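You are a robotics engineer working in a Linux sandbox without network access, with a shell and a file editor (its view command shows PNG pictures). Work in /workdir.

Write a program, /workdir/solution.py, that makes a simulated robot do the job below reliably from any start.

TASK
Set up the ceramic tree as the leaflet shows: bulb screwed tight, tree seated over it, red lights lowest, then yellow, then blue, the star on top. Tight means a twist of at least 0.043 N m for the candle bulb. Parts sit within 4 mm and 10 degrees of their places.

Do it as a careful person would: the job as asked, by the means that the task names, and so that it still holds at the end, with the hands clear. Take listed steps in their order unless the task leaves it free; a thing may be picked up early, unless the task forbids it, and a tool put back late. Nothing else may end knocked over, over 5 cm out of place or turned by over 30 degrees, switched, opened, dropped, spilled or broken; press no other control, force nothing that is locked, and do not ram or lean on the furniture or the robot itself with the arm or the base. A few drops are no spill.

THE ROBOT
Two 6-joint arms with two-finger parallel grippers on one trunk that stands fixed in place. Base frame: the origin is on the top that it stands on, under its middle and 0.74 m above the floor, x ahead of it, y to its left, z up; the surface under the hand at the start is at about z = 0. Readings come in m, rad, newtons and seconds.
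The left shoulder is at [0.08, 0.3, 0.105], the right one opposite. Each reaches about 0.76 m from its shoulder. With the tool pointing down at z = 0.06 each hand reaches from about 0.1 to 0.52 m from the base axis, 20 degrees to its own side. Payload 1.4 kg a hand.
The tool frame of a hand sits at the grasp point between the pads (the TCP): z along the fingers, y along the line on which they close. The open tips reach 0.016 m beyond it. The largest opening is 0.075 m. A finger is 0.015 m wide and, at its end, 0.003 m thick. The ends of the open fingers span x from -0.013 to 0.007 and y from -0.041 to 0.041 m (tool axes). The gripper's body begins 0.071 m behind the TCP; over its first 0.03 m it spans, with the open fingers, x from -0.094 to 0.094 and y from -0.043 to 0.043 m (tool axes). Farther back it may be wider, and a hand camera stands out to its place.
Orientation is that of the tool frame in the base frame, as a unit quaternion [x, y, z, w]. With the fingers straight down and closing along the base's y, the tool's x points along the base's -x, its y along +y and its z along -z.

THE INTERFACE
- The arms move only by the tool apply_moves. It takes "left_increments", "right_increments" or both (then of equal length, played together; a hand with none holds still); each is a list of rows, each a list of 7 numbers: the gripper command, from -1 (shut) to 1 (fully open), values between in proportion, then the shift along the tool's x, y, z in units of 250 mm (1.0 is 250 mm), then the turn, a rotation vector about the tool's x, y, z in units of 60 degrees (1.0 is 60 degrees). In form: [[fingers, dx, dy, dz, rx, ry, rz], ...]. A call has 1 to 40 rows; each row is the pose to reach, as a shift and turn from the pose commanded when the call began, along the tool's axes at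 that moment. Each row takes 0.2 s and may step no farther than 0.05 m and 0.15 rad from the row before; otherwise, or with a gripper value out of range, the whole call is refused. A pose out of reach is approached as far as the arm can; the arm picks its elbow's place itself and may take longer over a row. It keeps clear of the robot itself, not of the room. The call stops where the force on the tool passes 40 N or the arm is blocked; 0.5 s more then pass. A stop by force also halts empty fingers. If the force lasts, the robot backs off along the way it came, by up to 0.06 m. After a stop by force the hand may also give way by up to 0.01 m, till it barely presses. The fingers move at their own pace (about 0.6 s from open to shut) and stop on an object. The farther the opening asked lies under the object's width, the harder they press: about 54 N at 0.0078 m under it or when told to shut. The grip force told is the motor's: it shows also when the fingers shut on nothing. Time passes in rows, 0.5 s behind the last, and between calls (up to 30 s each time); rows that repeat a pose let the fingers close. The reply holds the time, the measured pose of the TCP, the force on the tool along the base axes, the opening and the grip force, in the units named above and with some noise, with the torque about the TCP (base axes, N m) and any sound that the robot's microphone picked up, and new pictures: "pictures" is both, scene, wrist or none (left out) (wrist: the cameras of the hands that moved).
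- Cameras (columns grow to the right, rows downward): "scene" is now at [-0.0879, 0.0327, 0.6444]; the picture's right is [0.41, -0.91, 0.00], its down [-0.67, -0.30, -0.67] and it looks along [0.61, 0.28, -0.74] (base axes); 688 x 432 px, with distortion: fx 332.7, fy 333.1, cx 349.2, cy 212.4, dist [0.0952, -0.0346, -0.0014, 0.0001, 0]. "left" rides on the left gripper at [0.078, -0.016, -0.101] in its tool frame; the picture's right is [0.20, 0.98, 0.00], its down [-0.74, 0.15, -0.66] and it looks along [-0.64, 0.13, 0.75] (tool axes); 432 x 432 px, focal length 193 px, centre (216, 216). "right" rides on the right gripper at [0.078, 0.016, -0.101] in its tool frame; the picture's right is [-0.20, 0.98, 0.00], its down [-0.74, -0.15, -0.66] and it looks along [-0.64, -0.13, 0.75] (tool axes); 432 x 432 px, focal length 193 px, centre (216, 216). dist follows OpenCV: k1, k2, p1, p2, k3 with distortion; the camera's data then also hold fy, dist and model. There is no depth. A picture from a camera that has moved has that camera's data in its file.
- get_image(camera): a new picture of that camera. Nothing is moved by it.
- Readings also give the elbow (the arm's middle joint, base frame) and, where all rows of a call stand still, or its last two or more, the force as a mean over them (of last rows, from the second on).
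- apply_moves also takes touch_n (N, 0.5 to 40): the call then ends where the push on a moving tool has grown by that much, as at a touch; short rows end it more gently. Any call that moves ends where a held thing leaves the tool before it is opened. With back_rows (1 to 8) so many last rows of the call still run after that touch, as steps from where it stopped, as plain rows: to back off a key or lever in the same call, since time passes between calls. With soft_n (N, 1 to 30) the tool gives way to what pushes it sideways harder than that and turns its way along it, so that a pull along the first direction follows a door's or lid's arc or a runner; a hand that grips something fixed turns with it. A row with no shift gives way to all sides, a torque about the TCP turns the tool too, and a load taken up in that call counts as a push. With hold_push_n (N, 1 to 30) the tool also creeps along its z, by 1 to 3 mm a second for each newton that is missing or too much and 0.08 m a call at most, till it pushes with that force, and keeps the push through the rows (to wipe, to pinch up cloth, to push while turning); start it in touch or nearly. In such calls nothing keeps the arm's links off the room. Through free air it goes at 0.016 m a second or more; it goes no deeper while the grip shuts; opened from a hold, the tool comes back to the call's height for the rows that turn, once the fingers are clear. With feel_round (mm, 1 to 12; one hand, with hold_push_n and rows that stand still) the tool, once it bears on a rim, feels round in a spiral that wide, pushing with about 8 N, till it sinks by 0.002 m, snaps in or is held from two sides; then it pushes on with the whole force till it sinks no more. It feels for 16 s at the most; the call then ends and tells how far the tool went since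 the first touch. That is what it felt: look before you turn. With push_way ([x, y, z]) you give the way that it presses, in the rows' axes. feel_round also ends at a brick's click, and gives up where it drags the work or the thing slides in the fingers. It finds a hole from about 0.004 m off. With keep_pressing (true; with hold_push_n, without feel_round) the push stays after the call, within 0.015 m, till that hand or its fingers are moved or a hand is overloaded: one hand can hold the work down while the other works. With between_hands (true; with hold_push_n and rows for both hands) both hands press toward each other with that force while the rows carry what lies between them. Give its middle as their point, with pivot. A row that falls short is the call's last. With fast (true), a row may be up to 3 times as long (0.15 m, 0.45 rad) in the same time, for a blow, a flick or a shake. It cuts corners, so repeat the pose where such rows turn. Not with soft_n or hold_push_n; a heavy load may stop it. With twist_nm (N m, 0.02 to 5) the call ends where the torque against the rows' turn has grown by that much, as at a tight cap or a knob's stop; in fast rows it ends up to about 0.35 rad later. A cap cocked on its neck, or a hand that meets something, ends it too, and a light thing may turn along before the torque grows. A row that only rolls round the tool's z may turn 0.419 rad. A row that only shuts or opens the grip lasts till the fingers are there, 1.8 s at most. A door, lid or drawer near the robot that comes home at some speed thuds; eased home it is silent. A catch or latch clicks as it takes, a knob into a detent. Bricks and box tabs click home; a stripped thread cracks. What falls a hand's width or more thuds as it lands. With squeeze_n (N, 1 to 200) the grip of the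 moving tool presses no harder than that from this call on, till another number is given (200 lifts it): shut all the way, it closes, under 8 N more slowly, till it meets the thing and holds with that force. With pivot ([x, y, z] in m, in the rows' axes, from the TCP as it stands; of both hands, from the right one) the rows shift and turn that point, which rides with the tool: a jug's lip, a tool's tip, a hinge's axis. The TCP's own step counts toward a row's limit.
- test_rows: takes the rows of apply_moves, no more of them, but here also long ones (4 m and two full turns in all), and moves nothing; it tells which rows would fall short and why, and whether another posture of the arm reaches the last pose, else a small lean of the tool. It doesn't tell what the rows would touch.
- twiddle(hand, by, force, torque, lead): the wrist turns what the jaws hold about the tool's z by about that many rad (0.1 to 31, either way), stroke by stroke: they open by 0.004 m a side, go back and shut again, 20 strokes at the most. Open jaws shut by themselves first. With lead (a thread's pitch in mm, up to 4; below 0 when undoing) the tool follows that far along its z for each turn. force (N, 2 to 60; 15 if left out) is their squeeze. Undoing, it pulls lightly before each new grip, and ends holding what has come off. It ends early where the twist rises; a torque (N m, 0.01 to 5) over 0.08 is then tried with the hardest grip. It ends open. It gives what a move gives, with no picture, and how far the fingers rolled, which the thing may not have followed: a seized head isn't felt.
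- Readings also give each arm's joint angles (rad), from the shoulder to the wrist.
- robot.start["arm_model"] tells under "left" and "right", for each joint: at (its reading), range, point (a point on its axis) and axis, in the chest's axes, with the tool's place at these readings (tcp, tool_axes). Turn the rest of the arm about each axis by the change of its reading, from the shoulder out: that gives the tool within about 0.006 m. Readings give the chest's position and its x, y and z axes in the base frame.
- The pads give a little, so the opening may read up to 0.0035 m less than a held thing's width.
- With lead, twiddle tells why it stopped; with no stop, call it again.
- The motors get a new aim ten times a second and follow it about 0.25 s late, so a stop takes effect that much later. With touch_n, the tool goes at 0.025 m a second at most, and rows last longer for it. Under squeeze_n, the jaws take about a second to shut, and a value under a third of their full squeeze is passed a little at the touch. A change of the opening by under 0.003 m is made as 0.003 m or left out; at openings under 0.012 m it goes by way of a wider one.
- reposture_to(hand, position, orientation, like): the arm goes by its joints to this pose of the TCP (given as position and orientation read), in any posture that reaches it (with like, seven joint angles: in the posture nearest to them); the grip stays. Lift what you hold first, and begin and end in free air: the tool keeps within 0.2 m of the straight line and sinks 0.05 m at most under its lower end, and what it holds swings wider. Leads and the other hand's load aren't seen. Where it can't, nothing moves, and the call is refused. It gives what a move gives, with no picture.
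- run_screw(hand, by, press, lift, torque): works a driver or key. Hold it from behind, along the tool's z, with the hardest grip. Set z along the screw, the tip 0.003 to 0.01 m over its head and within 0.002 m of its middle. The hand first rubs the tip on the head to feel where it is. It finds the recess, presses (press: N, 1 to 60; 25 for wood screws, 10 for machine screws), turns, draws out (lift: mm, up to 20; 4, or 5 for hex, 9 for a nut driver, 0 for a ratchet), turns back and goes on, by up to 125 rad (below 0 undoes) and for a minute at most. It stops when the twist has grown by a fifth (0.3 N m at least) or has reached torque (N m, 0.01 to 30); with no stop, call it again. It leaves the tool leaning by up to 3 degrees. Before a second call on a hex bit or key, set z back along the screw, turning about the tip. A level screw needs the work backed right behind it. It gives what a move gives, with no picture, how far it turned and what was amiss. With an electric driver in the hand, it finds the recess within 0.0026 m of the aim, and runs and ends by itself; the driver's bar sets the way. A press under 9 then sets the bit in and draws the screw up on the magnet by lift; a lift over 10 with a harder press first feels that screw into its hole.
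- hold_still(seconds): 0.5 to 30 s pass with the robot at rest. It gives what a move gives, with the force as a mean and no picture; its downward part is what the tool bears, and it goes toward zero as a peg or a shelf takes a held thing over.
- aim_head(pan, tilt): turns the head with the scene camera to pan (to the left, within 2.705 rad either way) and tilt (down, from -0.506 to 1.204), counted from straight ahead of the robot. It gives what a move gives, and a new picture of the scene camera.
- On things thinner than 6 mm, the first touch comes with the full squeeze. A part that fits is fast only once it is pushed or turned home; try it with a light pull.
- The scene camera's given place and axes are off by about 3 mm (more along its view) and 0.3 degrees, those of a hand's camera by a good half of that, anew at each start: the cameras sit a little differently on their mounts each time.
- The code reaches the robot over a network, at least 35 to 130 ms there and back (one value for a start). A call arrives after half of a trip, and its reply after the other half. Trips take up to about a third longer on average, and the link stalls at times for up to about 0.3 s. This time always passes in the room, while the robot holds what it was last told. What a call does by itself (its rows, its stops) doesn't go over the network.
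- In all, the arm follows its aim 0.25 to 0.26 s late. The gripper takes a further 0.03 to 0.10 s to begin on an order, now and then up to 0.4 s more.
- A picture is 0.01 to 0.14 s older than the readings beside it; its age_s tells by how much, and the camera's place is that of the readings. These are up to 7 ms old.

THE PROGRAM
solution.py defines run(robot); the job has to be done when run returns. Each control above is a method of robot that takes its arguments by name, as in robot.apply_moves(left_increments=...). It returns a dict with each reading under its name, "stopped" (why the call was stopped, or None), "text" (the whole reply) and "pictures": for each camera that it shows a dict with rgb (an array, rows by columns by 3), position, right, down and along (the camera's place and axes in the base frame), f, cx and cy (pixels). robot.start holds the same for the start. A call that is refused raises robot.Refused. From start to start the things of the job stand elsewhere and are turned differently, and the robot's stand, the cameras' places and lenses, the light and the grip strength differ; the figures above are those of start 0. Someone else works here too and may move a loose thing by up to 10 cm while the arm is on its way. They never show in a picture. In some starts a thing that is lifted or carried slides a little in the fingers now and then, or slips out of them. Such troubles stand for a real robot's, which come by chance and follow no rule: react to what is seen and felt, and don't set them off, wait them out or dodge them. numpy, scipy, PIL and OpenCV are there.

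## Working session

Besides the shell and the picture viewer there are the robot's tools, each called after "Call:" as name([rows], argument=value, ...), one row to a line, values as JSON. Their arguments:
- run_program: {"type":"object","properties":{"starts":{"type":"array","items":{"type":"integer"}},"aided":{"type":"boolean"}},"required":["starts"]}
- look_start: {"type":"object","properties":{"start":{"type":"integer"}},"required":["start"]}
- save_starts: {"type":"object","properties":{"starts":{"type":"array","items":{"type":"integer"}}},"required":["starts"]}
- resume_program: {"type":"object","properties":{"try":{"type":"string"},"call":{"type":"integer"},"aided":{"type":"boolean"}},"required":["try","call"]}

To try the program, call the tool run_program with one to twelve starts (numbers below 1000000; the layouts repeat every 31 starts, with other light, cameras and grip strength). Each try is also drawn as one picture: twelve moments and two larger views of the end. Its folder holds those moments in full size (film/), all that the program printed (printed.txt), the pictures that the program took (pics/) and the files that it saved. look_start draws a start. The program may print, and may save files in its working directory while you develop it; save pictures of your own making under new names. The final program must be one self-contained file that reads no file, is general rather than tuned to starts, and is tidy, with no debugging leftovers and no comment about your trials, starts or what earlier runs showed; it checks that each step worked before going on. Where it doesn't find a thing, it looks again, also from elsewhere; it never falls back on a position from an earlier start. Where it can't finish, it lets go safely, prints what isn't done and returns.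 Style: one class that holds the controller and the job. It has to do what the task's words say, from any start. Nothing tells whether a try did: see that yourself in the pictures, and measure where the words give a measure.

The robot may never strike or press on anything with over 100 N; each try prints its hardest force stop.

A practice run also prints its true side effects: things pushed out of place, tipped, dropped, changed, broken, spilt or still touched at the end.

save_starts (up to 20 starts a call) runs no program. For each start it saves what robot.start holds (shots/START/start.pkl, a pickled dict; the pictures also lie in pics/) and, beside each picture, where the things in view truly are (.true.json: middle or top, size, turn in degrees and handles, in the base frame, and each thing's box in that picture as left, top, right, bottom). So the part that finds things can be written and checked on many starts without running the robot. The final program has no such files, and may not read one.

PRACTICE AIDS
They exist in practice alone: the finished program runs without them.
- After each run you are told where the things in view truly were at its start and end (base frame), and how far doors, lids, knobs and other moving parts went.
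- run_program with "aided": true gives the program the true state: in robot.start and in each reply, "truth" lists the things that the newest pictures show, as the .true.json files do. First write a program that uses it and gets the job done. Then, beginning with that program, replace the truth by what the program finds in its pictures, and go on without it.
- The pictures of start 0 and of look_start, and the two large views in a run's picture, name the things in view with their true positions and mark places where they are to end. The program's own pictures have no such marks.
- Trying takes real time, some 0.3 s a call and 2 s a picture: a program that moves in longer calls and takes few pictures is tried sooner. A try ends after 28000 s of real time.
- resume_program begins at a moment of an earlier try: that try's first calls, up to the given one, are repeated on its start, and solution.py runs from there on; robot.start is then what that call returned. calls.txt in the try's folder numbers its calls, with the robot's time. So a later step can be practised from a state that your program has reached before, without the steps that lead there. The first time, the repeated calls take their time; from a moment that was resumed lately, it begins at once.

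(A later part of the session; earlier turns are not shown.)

```bash
cd /workdir; cat src/c_shapes.py src/d_vision.py
```

```text
# Rim radius and height, top radius and height, depth and rise of the notches between the lobes,
# height and lean of the snow patches.
TIERS = ((72.9, 3.9, 35.7, 49.9, 6.3, -1.1, 6.6, 3.2), (57.8, 48, 26.7, 94, 3.4, 3, 6.6, 2.9),
         (43.1, 90.8, 11, 136.8, 4.7, 6, 5.8, 2.9), (29.8, 129, 11.5, 156.1, 8.5, 12.5, 4, 2.7))
NECK_TOP = 188.8
CUP_DEPTH = 12.7
# Distance from the axis, height of a seated light's tip, and angle of the first of the four cups.
CUP_RINGS = {RED: (75, 12, 45), YELLOW: (60, 57, 0), BLUE: (45, 100, 45)}
CUPS = {colour: [pose(p=(heading((first + 90 * i) * DEG) * r + UP * z) * MM) for i in range(4)]
        for colour, (r, z, first) in CUP_RINGS.items()}
STAR_SEAT = pose(p=UP * 0.177)
TREE_SEAT = pose(p=UP * 0.028)
BULB_SEAT = pose(p=UP * 0.042)
BULB_THREAD = 0.006
BOARD_TOP = 16
BOARD_HOLES = {RED: [(-85, -40), (-45, 0), (-5, 40), (35, -40)],
               YELLOW: [(-85, 40), (-45, -40), (-5, 0), (35, 40)],
               BLUE: [(-85, 0), (-45, 40), (-5, -40), (35, 0)],
               GLASS: [(80, -30)], ORANGE: [(80, 35)]}
STEM = [(0, 0.3), (0.8, 0.3), (2, 2), (2.3, 10.4)]


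def tier_mesh(index):
    radius, z, top_radius, top, notch, rise, patch, lean = TIERS[index]
    steps = np.array([-0.5, -0.177, 0, 0.177])
    a = (np.arange(16)[:, None] + steps + index / 2).ravel() * math.pi / 8
    dip = np.tile(1 - np.cos(steps * math.pi), 16)
    rim, low = radius - notch * dip, z + rise * dip
    colour = np.full((3, 64), GREEN)
    colour[1] = np.tile([GREEN, WHITE, WHITE, GREEN], 16)
    rings = (radius / 2, z + 5), (rim, low), (rim - lean, low + patch), (top_radius, top)
    return loft([np.c_[r * np.cos(a), r * np.sin(a), h + 0 * a] for r, h in rings], colour)


def holed(wall, top, sides):
    """A green post with the hole for a stem in its top."""
    return lathe(wall + [(3.9, top), (2.4, top - 1.6), (2.4, top - 10), (0, top - 10)],
                 [GREEN] * (len(wall) + 1) + [HOLE] * 2, sides)


def tree_mesh():
    cup = holed([(0, -6), (2.2, -6), (7.55, 0.6), (7.55, 10.7), (6.2, CUP_DEPTH)], CUP_DEPTH, 12)
    neck = holed([(11.45, 154), (11.4, NECK_TOP - 0.7), (10.7, NECK_TOP)], NECK_TOP, 24)
    return joined([tier_mesh(i) for i in range(4)] + [neck]
                  + [placed(cup, T) for ring in CUPS.values() for T in ring])


def foot_mesh():
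    dome = lathe([(0, 6.4), (68.2, 6.4), (64.2, 16.4), (54.1, 25.6), (38.3, 29.4), (0, 29.4)],
                 WHITE, 40)
    socket = lathe([(11.6, 39.9), (10.6, 40), (10.6, 54.4), (6.1, 54.4), (6.1, 44), (0, 44)],
                   [WHITE] + [DARK] * 4, 24)
    return joined([dome, block(-21.3, 21.3, -21.3, 21.3, 29.4, 39.8, WHITE, True), socket])


def board_mesh():
    hole = lathe([(3.8, BOARD_TOP + 0.1), (2.8, BOARD_TOP + 0.1), (0, BOARD_TOP + 0.1)],
                 [WOOD, HOLE], 10)
    return joined([block(-105, 105, -60, 60, 0, BOARD_TOP, WOOD)]
                  + [placed(hole, pose(p=(x * MM, y * MM, 0)))
                     for colour in (RED, YELLOW, BLUE, ORANGE) for x, y in BOARD_HOLES[colour]])


def light_mesh(colour):
    return lathe(STEM + [(4.7, 10.9), (5.4, 12.8), (5.9, 19.4), (5.7, 22.5), (3.9, 28.9),
                         (0, 35.6)], colour, 12)


def bulb_mesh():
    return lathe([(0, 0.7), (2, 0.7), (4.9, 3), (4.9, 13.2), (7.2, 13.5), (10.7, 20.1), (11, 26),
                  (10.7, 34), (8, 44.2), (2.1, 51.2), (0, 51.2)], [BRASS] * 3 + [GLASS] * 7)


def star_mesh():
    a = np.arange(10) * math.pi / 5 + math.pi / 2
    corners = np.tile([21.2, 10.3], 5)[:, None] * np.c_[np.cos(a), np.sin(a)]
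    plate = loft([np.c_[corners * size, np.full(10, y)]
                  for size, y in ((0.001, -3.8), (1, -3.4), (1, 3.4), (0.001, 3.8))], ORANGE)
    stem = lathe(STEM + [(5.8, 11.2), (5.9, 13.6), (5, 20.5), (2.5, 28)], ORANGE, 12)
    return joined([placed(plate, pose(rx(math.pi / 2), UP * 0.0375)), stem])


def finger_mesh(opening):
    y = opening / 2 / MM
    rings = np.array([[[back, y + inner, z], [5.8, y + inner, z], [5.8, y + outer, z],
                       [0.6 * back, y + 0.7 * outer + 0.3 * inner, z]]
                      for z, inner, outer, back in ((-49, 3.2, 23.06, -63.1),
                                                    (-11.4, 0.7, 7.45, -29), (15, 0, 2.66, -6.3))])
    rings = np.concatenate([rings, 0.01 * rings[-1:] + 0.99 * rings[-1].mean(0)])
    return joined([loft(rings, DARK), loft(rings[:, ::-1] * [1, -1, 1], DARK)])


def hand_mesh(opening):
    y = opening / 2 / MM
    return joined([finger_mesh(opening), block(-80, 8, y + 3, y + 26, -80, -45, DARK),
                   block(-80, 8, -y - 26, -y - 3, -80, -45, DARK),
                   block(-94, 14, -40, 40, -170, -68, DARK)])


def arm_mesh(q):
    """The links and the hand camera, generously sized, to tell what they hide."""
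    frames = link_frames(q)
    return joined([placed(block(-45, 45, -50, 50, -120, 310, DARK), frames[1]),
                   placed(block(-45, 285, -42, 42, 0, 100, DARK), frames[2]),
                   placed(block(-35, 120, -42, 42, -42, 75, DARK), frames[3]),
                   placed(block(0, 95, -32, 5, -135, -85, DARK), frames[6])])


MESHES = {'tree': tree_mesh(), 'foot': foot_mesh(), 'board': board_mesh(),
          GLASS: bulb_mesh(), ORANGE: star_mesh(), **{c: light_mesh(c) for c in CUPS}}

# What the hand keeps clear of: upright pillars, each as x, y, top and radius.
PILLARS = {
    'tree': [(0, 0, z, r) for z, r in ((10, 73), (20, 65), (30, 57), (54, 58), (64, 52), (96, 44),
                                       (108, 36), (136, 30), (146, 23), (156, 15), (189, 11.5))]
    + [(*(T[:3, 3] / MM + UP * 10.5), 7.6) for ring in CUPS.values() for T in ring],
    'foot': [(0, 0, 17, 68), (0, 0, 29, 56), (0, 0, 40, 28), (0, 0, 54, 10.6)],
    'board': [(x, y, BOARD_TOP, 38) for x in (-78, -26, 26, 78) for y in (-31, 31)],
    GLASS: [(0, 0, 42, 11), (0, 0, 51, 6)],
    ORANGE: [(x, 0, 58 if x == 0 else 45, 4) for x in (-17, -9, 0, 9, 17)],
    **{colour: [(0, 0, 34, 5.9)] for colour in CUPS}}


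def hand_balls(opening):
    """Balls, each as x, y, z and radius in the tool's frame, that fill the hand and the wrist."""
    balls = []
    for z in (13.5, 8, 2, -5, -13, -22, -33, -46, -62):
        r = np.interp(z, (-49, -11.4, 15), (12, 3.7, 1.4))
        back = np.interp(z, (-71, -11.4, 15), (-85, -29, -6.3))
        balls += [(x, side * (opening / 2 / MM + r), z, r)
                  for x in np.linspace(back + r, 7 - r, 5) for side in (-1, 1)]
    balls += [(x, y, -86, 17) for x in (-80, -54, -28, -2) for y in (-27, 0, 27)]
    balls += [(-44, 0, z, 36) for z in (-125, -166)]
    balls += [(25, -10, -118, 16), (52, -14, -115, 16), (82, -16, -108, 18)]
    return np.array(balls) * MM


def clearance(balls, pillars):
    """The least distance from the balls to the pillars and the table."""
    side = np.linalg.norm(balls[:, None, :2] - pillars[:, :2], axis=2) - pillars[:, 3]
    above = balls[:, None, 2] - pillars[:, 2]
    gap = np.where((side > 0) & (above > 0), np.hypot(side, above), np.maximum(side, above))
    return (np.minimum(gap.min(1, initial=1), balls[:, 2]) - balls[:, 3]).min()


def moved(T, balls):
    """Balls or pillars as they lie with their frame at the pose T."""
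    return np.c_[apply(T, balls[:, :3]), balls[:, 3]]
# ---------------------------------------------------------------- pictures

def step(x, width):
    return 0.5 + 0.5 * np.tanh(x / width)


def make_view(picture):
    """A picture without distortion, and how well each pixel suits each colour."""
    rgb, f = np.asarray(picture['rgb'], np.float32), picture['f']
    centre = np.array([picture['cx'], picture['cy']]) - 0.5
    if picture.get('dist') is not None:
        lens = np.array([[f, 0, centre[0]], [0, picture['fy'], centre[1]], [0, 0, 1]])
        pinhole = np.array([[f, 0, centre[0]], [0, f, centre[1]], [0, 0, 1]])
        maps = cv2.initUndistortRectifyMap(lens, np.array(picture['dist'], float), None, pinhole,
                                           rgb.shape[1::-1], cv2.CV_32FC1)
        rgb = np.maximum(cv2.remap(rgb, *maps, cv2.INTER_CUBIC), 0)
    log = np.log(rgb + 8)
    reddish, bluish, light = log[..., 0] - log[..., 1], log[..., 2] - log[..., 1], log.mean(2)
    suits = np.zeros(rgb.shape[:2] + (12,), np.float32)
    suits[..., GREEN] = step(-0.02 - reddish, 0.12) * step(0.02 - bluish, 0.08)
    suits[..., WHITE] = step(log[..., 2] - 4.5, 0.5) * step(0.24 - reddish, 0.12) \
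        * step(reddish + 0.18, 0.15) * step(bluish + 0.36, 0.12)
    suits[..., DARK] = step(4.4 - light, 0.5) * step(0.36 - reddish, 0.12) \
        * step(reddish + 0.1, 0.1)
    suits[..., RED] = step(reddish + 0.5 * bluish - 0.52, 0.18)
    suits[..., YELLOW] = step(-0.65 - bluish, 0.3) * step(0.4 - reddish, 0.12)
    suits[..., BLUE] = step(bluish - 0.5 * reddish - 0.25, 0.25) * step(bluish, 0.1)
    suits[..., ORANGE] = step(-0.62 - bluish, 0.25) * step(reddish - 0.4, 0.12)
    suits[..., WOOD] = step(0.13 - reddish - 0.42 * bluish, 0.08) * step(-0.2 - bluish, 0.06) \
        * step(reddish - 0.08, 0.06)
    suits[..., BRASS] = step(-0.6 - bluish, 0.25) * step(0.6 - reddish, 0.12)
    suits[..., HOLE] = step(3.5 - log[..., 1], 0.6)
    suits[..., GLASS] = step(light - 4.3, 0.4) * step(0.2 - reddish, 0.08) \
        * step(bluish + 0.4, 0.12)
    axes = np.array([picture['right'], picture['down'], picture['along']]).T
    return SimpleNamespace(rgb=rgb, suits=suits, f=f, centre=centre,
                           told=pose(Rotation.from_matrix(axes).as_matrix(), picture['position']))


def project(view, points):
    return points[..., :2] / np.maximum(points[..., 2:], 1e-4) * view.f + view.centre


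def sample(image, uv):
    uv = uv.astype(np.float32)
    return cv2.remap(image, uv[..., 0], uv[..., 1], cv2.INTER_CUBIC,
                     borderMode=cv2.BORDER_REPLICATE)


def facing(points, faces):
    a, b, c = points[faces[:, 0]], points[faces[:, 1]], points[faces[:, 2]]
    normal = np.cross(b - a, c - a)
    return normal, (normal * a).sum(1)


def render(view, mesh):
    """Depth and colour of each pixel for a mesh given in the camera's frame."""
    height, width = view.rgb.shape[:2]
    normal, offset = facing(mesh.points, mesh.faces)
    drawn = np.flatnonzero((offset < -1e-14) & (mesh.points[mesh.faces, 2].max(1) > 0.01))
    corner = mesh.points[mesh.faces[drawn]]
    rows = project(view, corner)[..., 1]
    behind = corner[..., 2].min(1) < 1e-3
    top = np.where(behind, 0, np.ceil(rows.min(1)).clip(0, height)).astype(int)
    bottom = np.where(behind, height, np.ceil(rows.max(1)).clip(0, height)).astype(int)
    face, row = runs(top, bottom)
    y = (row - view.centre[1]) / view.f
    wall = np.cross(np.roll(corner, -1, 1), corner)[face]
    slope = np.where(np.abs(wall[..., 0]) < 1e-15, 1e-15, wall[..., 0])
    cut = -(wall[..., 1] * y[:, None] + wall[..., 2]) / slope * view.f + view.centre[0]
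    left = np.ceil(np.where(slope > 0, cut, 0).max(1).clip(0, width)).astype(int)
    right = np.ceil(np.where(slope < 0, cut, width).min(1).clip(0, width)).astype(int)
    span, column = runs(left, right)
    face = drawn[face[span]]
    x = (column - view.centre[0]) / view.f
    depth = offset[face] / (normal[face, 0] * x + normal[face, 1] * y[span] + normal[face, 2])
    nearest = np.full(height * width, 16 * 10 ** 6)
    np.minimum.at(nearest, row[span] * width + column,
                  (depth.clip(0, 9) * 1e5).astype(int) * 16 + mesh.colour[face])
    nearest = nearest.reshape(height, width)
    return (nearest // 16 * 1e-5).astype(np.float32), nearest % 16


def runs(first, last):
    """For ranges first[i]..last[i]: the index i and the value of each of their members."""
    count = np.maximum(last - first, 0)
    index = np.repeat(np.arange(len(count)), count)
    return index, np.arange(count.sum()) - (np.cumsum(count) - count - first)[index]


def outline(view, mesh, T, cover):
    """Points on the visible edges of a mesh at pose T, with the colours on both sides.

    cover holds the depth of whatever else stands in the picture.
    """
    mesh = placed(mesh, T)
    depth, colour = render(view, mesh)
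    front = facing(mesh.points, mesh.faces)[1] < 0
    a, b, one, two = mesh.edges.T
    drawn = (front[one] != front[two]) | (front[one] & (mesh.crease
                                                        | (mesh.colour[one] != mesh.colour[two])))
    edge = np.flatnonzero(drawn)
    start, way = mesh.points[a[edge]], mesh.points[b[edge]] - mesh.points[a[edge]]
    middle = start + way / 2
    length = np.linalg.norm(np.cross(way, middle), axis=1) / (middle ** 2).sum(1) * view.f
    total = np.r_[0, np.cumsum(length)]
    along = np.arange(0.5, total[-1], 1.5)
    index = np.searchsorted(total, along) - 1
    part = (along - total[index]) / length[index]
    points = start[index] + way[index] * part[:, None]
    uv = project(view, points)
    tangent = project(view, points + way[index] * 1e-3) - uv
    normal = tangent[:, ::-1] * [1, -1] / (np.linalg.norm(tangent, axis=1, keepdims=True) + 1e-12)
    size = np.array(depth.shape[::-1])

    def at(image, offset):
        column, row = np.rint(uv + offset * normal).clip(0, size - 1).astype(int).T
        return image[row, column]

    before, after = at(colour, -1.2), at(colour, 1.2)
    seen = ((uv > 3) & (uv < size - 4)).all(1) & (points[:, 2] > 0.02)
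    seen &= np.maximum(at(depth, -1.2), at(depth, 1.2)) > points[:, 2] - 0.001
    seen &= (before != after) | mesh.crease[edge[index]]
    if cover is not None:
        seen &= at(cover, 0) > points[:, 2]
    return SimpleNamespace(points=apply(inv(T), points[seen]), uv=uv[seen], normal=normal[seen],
                           before=before[seen], after=after[seen],
                           edge=edge[index][seen], part=part[seen])


def find_edges(view, line, reach):
    """For each outline point: the edge in the picture along its normal, and the trust in it."""
    offsets = np.arange(-2 * reach - 5, 2 * reach + 6) / 2
    uv = line.uv[:, None] + offsets[:, None] * line.normal[:, None]
    rgb = sample(view.rgb, uv)
    contrast = np.linalg.norm(rgb[:, 5:-3] - rgb[:, 3:-5], axis=2)
    size = np.array(view.rgb.shape[1::-1])
    column, row = np.moveaxis(np.rint(uv).clip(0, size - 1).astype(int), 2, 0)
    suits = view.suits[row, column, line.before[:, None]] \
        - view.suits[row, column, line.after[:, None]]
    change = np.maximum(suits[:, :-8], suits[:, 2:-6]) - np.minimum(suits[:, 8:], suits[:, 6:-2])
    plain = (line.before == line.after) | (line.before == GLASS) | (line.after == GLASS)
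    change = 2 * change.clip(0.3 * plain[:, None], 0.5)
    inner, offsets = contrast[:, 1:-1], offsets[5:-5]
    peak = (inner >= contrast[:, :-2]) & (inner > contrast[:, 2:])
    trust = peak * change[:, 1:-1] * np.minimum(inner / 12, 1)
    best = np.argmax(trust * np.sqrt(inner) * np.exp(-0.5 * (offsets / reach) ** 2), 1)
    each = np.arange(len(best))
    left, middle, right = (contrast[each, best + i] for i in range(3))
    fine = (0.25 * (right - left) / np.maximum(2 * middle - left - right, 1e-6)).clip(-0.3, 0.3)
    return line.uv + (offsets[best] + fine)[:, None] * line.normal, trust[each, best]


def edge_slopes(view, T, points, normal):
    """How far outline points move along their normals with a shift and turn of the thing."""
    seen = apply(T, points)
    pull = np.c_[normal, -(normal * seen[:, :2]).sum(1) / seen[:, 2]] * view.f / seen[:, 2:]
    pull = pull @ T[:3, :3]
    return np.c_[pull, np.cross(points, pull)]


def fit(view, mesh, expected, doubt, cover=None, start=None, reaches=(6, 3, 2)):
    """Fits a mesh to the picture's edges, from its expected pose in the camera's frame.

    Gives the pose, its covariance, the number of outline points, the share of them that was found
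    and how unlikely the pose was beforehand; None if the mesh is out of sight.
    """
    prior = np.linalg.inv(doubt)
    T = expected if start is None else start
    for reach in reaches:
        line = outline(view, mesh, T, cover)
        if len(line.uv) < 12:
            return None
        found, trust = find_edges(view, line, reach)
        for scale in np.geomspace(reach, max(reach / 5, 0.5), 5):
            miss = ((found - project(view, apply(T, line.points))) * line.normal).sum(1)
            weight = trust / (1 + (miss / scale) ** 2) / max(1, len(miss) / 100) / 0.6 ** 2
            slopes = edge_slopes(view, T, line.points, line.normal)
            information = slopes.T @ (slopes * weight[:, None]) + prior
            pull = slopes.T @ (weight * miss) - prior @ between(expected, T)
            T = T @ twist(np.linalg.solve(information, pull))
    share = np.mean(np.minimum(2 * trust, 1) * np.exp(-0.5 * (miss / 0.8) ** 2))
    change = between(expected, T)
    return SimpleNamespace(pose=T, doubt=np.linalg.inv(information), count=len(miss), share=share,
                           surprise=math.sqrt(change @ prior @ change))


def fit_error(view, T):
    """Covariance of what a fit at the pose T may be off beyond its edges' scatter."""
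    ray = T[:3, :3].T @ T[:3, 3]
    error = spread(0, 0, 0, 0.2, 0.2, 0.2)
    error[:3, :3] = np.eye(3) * (ray @ ray) * (0.2 / view.f) ** 2 + np.outer(ray, ray) * 0.007 ** 2
    return error


def slide(view, mesh, T, doubt, cover):
    """Slides the outline over the picture as far as the doubt allows: the best score and pose."""
    line = outline(view, mesh, T, cover)
    if len(line.uv) < 12:
        return -1, T
    slopes = edge_slopes(view, T, np.tile(line.points.mean(0), (2, 1)), np.eye(2))
    scatter = slopes @ doubt @ slopes.T + np.eye(2)
    wide, high = np.minimum(1.5 * np.sqrt(np.diag(scatter)), 30).astype(int)
    shifts = 2 * np.mgrid[-wide:wide + 1, -high:high + 1].reshape(2, -1).T
    some = np.linspace(0, len(line.uv) - 1, min(len(line.uv), 200)).astype(int)
    score = -0.004 * (shifts @ np.linalg.inv(scatter) * shifts).sum(1)
    for side in (-1, 1):
        uv = np.rint(line.uv + 2 * side * line.normal)[some].astype(int) + shifts[:, None]
        column, row = np.moveaxis(uv.clip(0, np.array(view.rgb.shape[1::-1]) - 1), 2, 0)
        score += side / 2 * (view.suits[row, column, line.after[some]]
                             - view.suits[row, column, line.before[some]]).mean(1)
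    shift = shifts[score.argmax()]
    return score.max(), T @ twist(doubt @ slopes.T @ np.linalg.solve(scatter, shift))


def match(view, mesh, expected, doubt, cover):
    """The best fit of a mesh within the doubt about its pose; None if it is out of sight."""
    count = int(min(2.5 * math.sqrt(doubt[5, 5]), math.pi / 4 + 0.01) / (7.5 * DEG))
    fits = []
    for turn in np.arange(-count, count + 1) * 7.5 * DEG:
        start = slide(view, mesh, expected @ pose(rz(turn)), doubt, cover)[1]
        fits.append(fit(view, mesh, expected, doubt, cover, start))
    return max(filter(None, fits), key=lambda f: f.share - 0.002 * f.surprise ** 2, default=None)


def search(view, camera, marks, yaws, count):
    """The likeliest poses on the table of a thing with coloured marks (x, y, z, radius, colour)."""
    cell, low = 3 * MM, np.array([0.05, -0.42])
    places = low + cell * np.moveaxis(np.mgrid[:320, :300], 0, 2)
    layers = {}
    for z, radius, colour in {tuple(mark[2:]) for mark in marks}:
        seen = apply(inv(camera), np.dstack([places, np.full(places.shape[:2], z * MM)]))
        uv = project(view, seen).astype(np.float32)
        flat = cv2.remap(view.suits[..., colour].copy(), uv[..., 0], uv[..., 1], cv2.INTER_LINEAR)
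        near, far = (cv2.GaussianBlur(flat, None, size * radius * MM / cell) for size in (0.5, 1.6))
        layers[z, radius, colour] = near - far
    scores = np.zeros((len(yaws),) + places.shape[:2], np.float32)
    for score, yaw in zip(scores, yaws):
        for mark in marks:
            shift = np.rint(rz(yaw)[:2, :2] @ mark[:2] * MM / cell).astype(int)
            score += np.roll(layers[tuple(mark[2:])], -shift, (0, 1))
    found = []
    for _ in range(count):
        k, i, j = np.unravel_index(scores.argmax(), scores.shape)
        found.append(pose(rz(yaws[k]), (*places[i, j], 0)))
        scores[max(k - 3, 0):k + 4, max(i - 8, 0):i + 9, max(j - 8, 0):j + 9] = -1
    return found
```

```bash
cd /workdir; cat src/e_belief.py
```

```text
# ---------------------------------------------------------------- the job

PARTS = {GLASS: ['bulb'], ORANGE: ['star'],
         **{colour: [f'{word} light {i}' for i in (1, 2, 3, 4)]
            for colour, word in ((RED, 'red'), (YELLOW, 'yellow'), (BLUE, 'blue'))}}
HOLES = {name: pose(p=np.array([*hole, 4 if colour == GLASS else 6]) * MM)
         for colour, names in PARTS.items() for name, hole in zip(names, BOARD_HOLES[colour])}
KIND = {'board': 'board', 'foot': 'foot', 'tree': 'tree',
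        **{name: colour for colour, names in PARTS.items() for name in names}}
MARKS = {'board': [(x, y, 27, 6, colour) for colour in CUPS for x, y in BOARD_HOLES[colour]]
         + [(80, -30, 32, 11, WHITE), (80, 35, 42, 10, ORANGE)],
         'foot': [(0, 0, 20, 60, WHITE)] * 2 + [(0, 0, 48, 10, DARK)],
         'tree': [(0, 0, z, r, GREEN) for z, r in ((20, 55), (70, 42), (115, 28), (170, 12))]}
LEAST_SHARE = {'board': 0.48, 'foot': 0.55, 'tree': 0.42, GLASS: 0.4, ORANGE: 0.5,
               **dict.fromkeys(CUPS, 0.5)}

# The chain of frames from the table to the hand's camera, and how far each may be off.
ARM = {'base': spread(6, 6, 6, 1.2, 1.2, 0.7), 0: spread(0.5, 0.5, 0.5, 0.5, 0.5, 0.7),
       1: spread(1, 1, 1, 0.3, 0.7, 0.3), 2: spread(1, 1, 1, 0.3, 0.7, 0.3),
       3: spread(1, 1, 1, 0.3, 2.5, 0.3), 4: spread(0.7, 0.7, 0.7, 0.3, 0.3, 2),
       5: spread(0.7, 0.7, 0.7, 0.5, 0.5, 2), 'play': spread(0.8, 0.8, 0.8, 0.25, 0.25, 0.25),
       'tool': spread(0, 0, 0, 0, 0, 0), 'left': spread(1.5, 1.5, 1.7, 0.2, 0.2, 0.2)}
SLOT = {name: slice(6 * i, 6 * i + 6) for i, name in enumerate([*ARM, 'scene', *KIND])}
ON_TABLE = spread(10, 10, 0.3, 0.2, 0.2, 6)
PUSHED = spread(40, 40, 0, 0, 0, 12)
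IN_HOLE = spread(0.3, 0.3, 0.5, 2, 2, 2)
SLID = spread(4, 1, 4, 4, 12, 4)

PARKED = solve(aim((0.3, 0.3, 0.2), 0, 60 * DEG))
TABLE_LEFT = 0.28
TREE_WEIGHT = 4.5


class TreeJob:
    """The controller of the left arm and the job that it does."""

    def __init__(self, robot):
        self.robot = robot
        self.read(robot.start)
        self.command = self.q
        self.bias = self.free_bias = np.zeros(6)
        self.load = np.zeros(3)
        self.opening = FULL_OPENING
        self.parent = {**dict(zip(ARM, [None, *ARM])), 'scene': None}
        self.local = {name: np.eye(4) for name in SLOT}
        self.doubt = np.zeros((6 * len(SLOT), 6 * len(SLOT)))
        for name, doubt in {**ARM, 'scene': spread(3, 3, 5, 0.3, 0.3, 0.3)}.items():
            self.loosen(name, doubt)
        self.head = np.eye(4)
        self.seats = {}

    # ------------------------------------------------------------ where things are

    def read(self, reply):
        """Takes in a reply, refining its rounded joint angles by the TCP's position."""
        q = np.delete(reply['left_joint angles'], 2)
        J, miss = jacobian(q), reply['left_position'] - forward(q)[:3, 3]
        self.q = q + J.T @ np.linalg.solve(J @ J.T + 0.05 * np.eye(3), miss)
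        self.reply = reply

    def call(self, control, **arguments):
        self.read(getattr(self.robot, control)(**arguments))

    def chain(self, name, q=None):
        """The pose of each frame on the way from the table to the named one."""
        steps = {'scene': self.head}
        names = [name]
        while self.parent[names[0]] is not None:
            names.insert(0, self.parent[names[0]])
        if names[0] == 'base':
            steps = dict(zip([*range(6), 'tool'], link_steps(self.q if q is None else q)))
        moves = [steps[n] @ self.local[n] if n in steps else self.local[n] for n in names]
        return dict(zip(names, itertools.accumulate(moves, np.matmul)))

    def place(self, name, q=None):
        return self.chain(name, q)[name]

    def spot(self, name):
        return self.place(name)[:3, 3]

    def things(self):
        return [name for name in KIND if name in self.parent]

    def riders(self, host):
        return [name for name in self.things() if self.parent[name] == host]

    def slopes(self, name, reference):
        """How the errors of all frames show in the pose of one frame as seen from another."""
        slopes, back = np.zeros((6, len(self.doubt))), inv(self.place(name))
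        for end, sign in ((name, 1), (reference, -1)):
            for link, T in ({} if end is None else self.chain(end)).items():
                slopes[:, SLOT[link]] += sign * adjoint(back @ T)
        return slopes

    def loosen(self, name, doubt):
        self.doubt[SLOT[name], SLOT[name]] += doubt

    def in_grip(self, name, doubt):
        """A doubt given about the TCP in the tool's axes, as a doubt of the gripped thing."""
        carry = adjoint(inv(self.place(name)) @ self.place('tool'))
        return carry @ doubt @ carry.T

    def assume(self, name, host, T, doubt):
        """Takes a thing to be at a pose on its host, whatever was known of it."""
        self.parent[name], self.local[name] = host, T
        self.doubt[SLOT[name]] = self.doubt[:, SLOT[name]] = 0
        self.loosen(name, doubt)

    def attach(self, name, host):
        """From now on the thing moves with this host."""
        change = np.eye(len(self.doubt))
        change[SLOT[name]] = self.slopes(name, host)
        self.doubt = change @ self.doubt @ change.T
        T = self.place(name)
        self.parent[name], self.local[name] = host, T if host is None else inv(self.place(host)) @ T

    def renew_play(self, share):
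        """The play in the arm's joints takes a new value as they move."""
        kept = 1 - share
        self.local['play'] = twist(between(np.eye(4), self.local['play']) * kept)
        self.doubt[SLOT['play']] *= kept
        self.doubt[:, SLOT['play']] *= kept
        self.loosen('play', ARM['play'] * (1 - kept ** 2))

    def picture(self, camera):
        if camera not in self.reply['pictures']:
            self.drive([], pictures='scene' if camera == 'scene' else 'wrist')
        view = make_view(self.reply['pictures'].pop(camera))
        view.camera = camera
        if camera == 'scene':
            self.head = view.told
        self.renew_play(0.04)
        return view

    def mesh(self, names, frame):
        back = inv(self.place(frame))
        return joined([placed(MESHES[KIND[name]], back @ self.place(name)) for name in names])

    def cover(self, view, hidden):
        """The depth in the picture of the robot and of all things but the given ones."""
        back = inv(self.place(view.camera))
        tool = back @ self.place('tool')
        meshes = [placed(hand_mesh(self.reply['left_grip_width']), tool)]
        if view.camera == 'scene':
            meshes.append(placed(arm_mesh(self.q), tool @ inv(forward(self.q))))
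        meshes += [self.mesh([name], view.camera) for name in self.things() if name not in hidden]
        return cv2.erode(render(view, joined(meshes))[0], np.ones((5, 5))) + 4 * MM

    def sight(self, view, name, slack=0):
        """Fits a thing, with the parts on it, to a picture; slack adds to the doubt about it."""
        own = [name] + [part for part in self.riders(name) if part in HOLES]
        expected = inv(self.place(view.camera)) @ self.place(name)
        slopes = self.slopes(name, view.camera)
        doubt = slopes @ self.doubt @ slopes.T + slack + fit_error(view, expected)
        found = match(view, self.mesh(own, name), expected, doubt, self.cover(view, own))
        if found:
            found.name, found.slack, found.slopes, found.prior = name, slack, slopes, doubt
            found.change = between(expected, found.pose)
            found.good = found.share > LEAST_SHARE[KIND[name]] and found.surprise < 6
        return found

    def believe(self, found):
        """The Kalman filter's update with a fit."""
        self.loosen(found.name, found.slack)
        gain = self.doubt @ found.slopes.T @ np.linalg.inv(found.prior)
        for name, slot in SLOT.items():
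            self.local[name] = self.local[name] @ twist(gain[slot] @ found.change)
        self.doubt -= gain @ (found.prior - found.doubt) @ gain.T
        self.doubt = (self.doubt + self.doubt.T) / 2

    def see(self, view, name):
        """Looks for a thing where it should be, then around there; True if it is found."""
        found = self.sight(view, name)
        if not (found and found.good):
            if self.parent[name] is None:
                found = self.sight(view, name, PUSHED)
            elif self.parent[name] == 'tool':
                found = self.sight(view, name, self.in_grip(name, SLID))
        if found and found.good:
            self.believe(found)
        return bool(found and found.good)

    def look(self, *names):
        """Takes a picture with the hand's camera, in which these things have to show."""
        view = self.picture('left')
        for name in names:
            if not self.see(view, name):
                raise RuntimeError(f'the {name} is not seen where it should be')
        return view

    def find_camera(self):
        """Learns how the hand's camera sits from the open fingers in its picture."""
        view = self.picture('left')
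        fingers = finger_mesh(self.reply['left_grip_width'])
        tool = inv(view.told) @ forward(self.q)
        found = fit(view, fingers, tool, ARM['left'], reaches=(8, 4, 2, 2))
        carry = adjoint(found.pose)
        self.assume('left', 'tool', inv(found.pose),
                    carry @ (found.doubt + spread(0.3, 0.2, 0.4, 0, 0, 0)) @ carry.T)

    def seek(self, view, name):
        """Searches the whole picture for a thing on the table; True if it is found."""
        yaws = np.arange(0, 360, 4) * DEG if name == 'board' else [0]
        doubt = ON_TABLE + spread(0, 0, 0, 0, 0, 0 if name == 'board' else 40)
        before = self.parent.copy(), self.local.copy(), self.doubt.copy()
        if name not in self.parent and name == 'board':
            for part, hole in HOLES.items():
                self.assume(part, 'board', hole, IN_HOLE)
        fits = []
        for T in search(view, self.place(view.camera), MARKS[name], yaws, 3):
            self.assume(name, None, T, doubt)
            found = self.sight(view, name)
            if found and found.good:
                fits.append((found, T))
        if fits:
            found, self.local[name] = max(fits, key=lambda pair: pair[0].share)
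            self.believe(found)
        else:
            self.parent, self.local, self.doubt = before
        return bool(fits)

    def survey(self):
        """Finds the board, the foot and the tree with the head's camera."""
        wanted = [name for name in MARKS if self.parent.get(name) is None]
        for pan, tilt in ((0.1, 0.8), (-0.15, 0.7), (0.3, 0.9)):
            self.call('aim_head', pan=pan, tilt=tilt)
            view = self.picture('scene')
            wanted = [name for name in wanted
                      if not (name in self.parent and self.see(view, name) or self.seek(view, name))]
            if not wanted:
                return
        raise RuntimeError(f'the {wanted[0]} is not found')
```

```bash
cd /workdir; cat src/f_motion.py
```

```text
    # ------------------------------------------------------------ moving the arm

    def joints_for(self, T, margin=0.0):
        """The readings at which the tool truly has this pose; None if it is out of reach."""
        q = self.q
        for _ in range(3):
            q = solve(T @ inv(self.place('tool', q)) @ forward(q), -0.05)
            if q is None:
                return None
        return q if joint_room(q) >= margin else None

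    def drive(self, commands, **options):
        """Sends joint commands to the arm as rows."""
        corners = np.clip([self.command, *commands], *JOINT_RANGE.T)
        commands = joint_path(corners, 0.03) + [corners[-1]]
        for first in range(0, len(commands), 40):
            start, batch = forward(self.command), commands[first:first + 40]
            rows = [np.r_[2 * self.opening / FULL_OPENING - 1,
                          between(start, forward(q)) / ROW_UNITS].tolist() for q in batch]
            self.call('apply_moves', left_increments=rows, **options)
            self.command = batch[-1]
            if self.reply['stopped']:
                self.command, self.bias = self.q, np.zeros(6)
                raise RuntimeError(f"the arm stopped: {self.reply['stopped']}")

    def follow(self, path, free=True):
        """Leads the joints along a path, commanding beyond it by what the soft joints give.

        In free air, part of what is missing at the end is added to the commands that follow.
        """
        self.renew_play(1 - math.exp(-np.abs(np.diff([self.q, *path], axis=0)).sum() / 0.8))
        lead = self.bias + self.load @ jacobian(path[-1]) / JOINT_STIFFNESS
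        self.drive(path + np.linspace(self.command - self.q, lead, len(path) + 1)[1:])
        if free:
            self.bias = (self.bias + 0.6 * (path[-1] - self.q)).clip(-0.12, 0.12)

    def glide(self, T, pace=0.01, free=True):
        """Moves the tool along a straight line."""
        here = self.place('tool')
        change = between(here, T)
        count = 4 + int(max(np.linalg.norm(change[:3]), 0.15 * np.linalg.norm(change[3:])) / pace)
        path = [self.joints_for(here @ twist(change * (i + 1) / count)) for i in range(count)]
        if path[-1] is None:
            raise RuntimeError('a pose is out of reach')
        self.follow([q for q in path if q is not None], free)

    def miss(self, T):
        return np.linalg.norm((self.spot('tool') - T[:3, 3]) * [1, 1, 0.5])

    def settle(self, T, tolerance):
        for _ in range(7):
            self.glide(T)
            if self.miss(T) < tolerance:
                return

    def pillars(self, ignored=()):
        names = [n for n in self.things() if n not in ignored and self.parent[n] != 'tool']
        return np.vstack([moved(self.place(n), np.array(PILLARS[KIND[n]]) * MM) for n in names])

    def balls(self):
        """Balls that fill the hand and the part in it."""
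        held = [moved(self.local[name], np.array([(0, 0, 3, 3), (0, 0, 16, 7)]) * MM)
                for name in self.riders('tool')]
        return np.vstack([hand_balls(max(self.reply['left_grip_width'], self.opening)), *held])

    def travel(self, goal):
        """Moves to the joint angles by the shortest of some raised paths that keeps clear."""
        if goal is None:
            raise RuntimeError('a pose is out of reach')
        balls, pillars = self.balls(), self.pillars()
        lifts = [np.array([0, -shoulder, elbow, 0, 0, 0]) for shoulder, elbow
                 in ((0, 0), (0.1, 0), (0.25, 0.25), (0.3, 0.1), (0.55, 0.35), (0.65, 0.15))]
        best = -1, None
        for one, two in sorted(itertools.product(lifts, lifts), key=lambda v: -v[0][1] - v[1][1]):
            corners = np.clip([self.q, self.q + one, goal + two, goal], *JOINT_RANGE.T)
            path = joint_path(corners, 0.025)
            tools = [self.place('tool', q) for q in [self.q, *path]]
            gaps = np.array([clearance(moved(T, balls), pillars) for T in tools])
            points = np.array(tools)[:, :3, 3]
            wanted = np.minimum(*(gaps[i] + 0.2 * np.linalg.norm(points - points[i], axis=1)
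                                  for i in (0, -1))).clip(None, 0.025)
            best = max(best, ((gaps - wanted).min(), path), key=lambda pair: pair[0])
            if best[0] > -2 * MM:
                break
        self.follow(best[1])

    def rate(self, T, balls, pillars, hover=0.05):
        """How well the hand gets to a pose, as a clearance in mm; below 0 it doesn't."""
        rating = 8
        for U in (T, withdrawn(T, hover)):
            q = self.joints_for(U)
            if q is None:
                return -99
            rating = min(rating, clearance(moved(U, balls), pillars) / MM + 1,
                         (joint_room(q) - 0.06) * 60)
        return rating

    def choose(self, point, pitches, opening, ignored=(), short=0.0, turns=range(-85, 86, 5)):
        """The best way for the hand to stand just short of a point: its rating and the pose."""
        balls, pillars = hand_balls(opening), self.pillars(ignored)
        options = []
        for pitch, turn in itertools.product(pitches, turns):
            azimuth = outward(point) + turn * DEG
            T = aim(point - short * heading(azimuth), azimuth, pitch * DEG)
            rating = self.rate(T, balls, pillars)
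            options.append((rating - 0.02 * abs(turn) - 0.1 * abs(pitch - pitches[0]), rating, T))
        return max(options, key=lambda option: option[0])[1:]

    def span(self, point, pitch, opening, ignored):
        """The lowest and highest azimuth between which the hand can swing about a point."""
        balls, pillars = hand_balls(opening), self.pillars(ignored)

        def free(azimuth):
            return self.rate(aim(point, azimuth, pitch), balls, pillars, 0.035) > 2

        return [[outward(point), *itertools.takewhile(
            free, outward(point) + side * np.arange(0, 61, 5) * DEG)][-1] for side in (-1, 1)]

    def close_in(self, name, grasp, opening, distances=(0.05, 0.02, 0)):
        """Brings the open hand to a grasp, which moves with the thing as the pictures show it."""
        self.opening = opening
        start = self.spot(name)
        grasp = inv(self.place(name)) @ grasp
        self.travel(self.joints_for(withdrawn(self.place(name) @ grasp, distances[0])))
        for distance in distances:
            tolerance = 0.8 * MM + distance / 12
            for _ in range(3):
                self.settle(withdrawn(self.place(name) @ grasp, distance), tolerance)
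                self.look(name)
                if level_distance(self.spot(name), start) > 0.025:
                    raise RuntimeError(f'the {name} has moved')
                if self.miss(withdrawn(self.place(name) @ grasp, distance)) < 2 * tolerance:
                    break

    def shut(self, name, width, squeeze):
        """Shuts the fingers and checks that they stop at the thing's width."""
        self.opening, self.free_bias = 0, self.bias
        self.drive([self.command] * 3, squeeze_n=squeeze)
        self.check_grip(name, width)

    def check_grip(self, name, width):
        if abs(self.reply['left_grip_width'] - width) > 3.5 * MM:
            raise RuntimeError(f'the {name} is not in the grip')

    def let_go(self, opening):
        """Takes all push out of the arm, then opens the fingers."""
        self.load, self.bias = np.zeros(3), self.free_bias
        self.follow([self.q] * 3, free=False)
        self.opening = opening
        self.drive([self.command] * 3)

    def back_off(self, distance=0.05):
        for part in (1, 0.7, 0.4):
            T = withdrawn(self.place('tool'), distance * part)
            if self.joints_for(T) is not None:
                return self.glide(T, 0.006)

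    def drag(self, name, route):
        """Slides the gripped thing over the table along a route."""
        grip = self.place('tool')
        offset, turn = grip[:3, 3] - self.spot(name), -outward(grip[:3, 3])
        for goal in route:
            for _ in range(10):
                way = (goal - self.spot(name)) * [1, 1, 0]
                if np.linalg.norm(way) < 7 * MM:
                    break
                before = self.spot('tool')
                point = before + unit(way) * min(np.linalg.norm(way), 0.04)
                point[2] = offset[2]
                self.load = 1.5 * unit(way) + UP
                self.glide(pose(rz(turn + outward(point)) @ grip[:3, :3], point), 0.005)
                shift = (self.spot('tool') - before) * [1, 1, 0]
                self.local[name] = shifted(self.local[name], shift)
                self.loosen(name, spread(4, 4, 0.3, 0.5, 0.5, 6))
                self.look(name)
        self.let_go(self.reply['left_grip_width'] + 0.02)
        self.back_off()
        self.stand(name)

    def stand(self, name):
        """Looks at a thing that has been let go and stands on the table."""
        T = self.place(name)
        T = pose(rz(yaw_of(T)), T[:3, 3] * [1, 1, 0])
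        self.assume(name, None, T @ TREE_SEAT if self.parent['foot'] == name else T, ON_TABLE)
        self.look(name)
```

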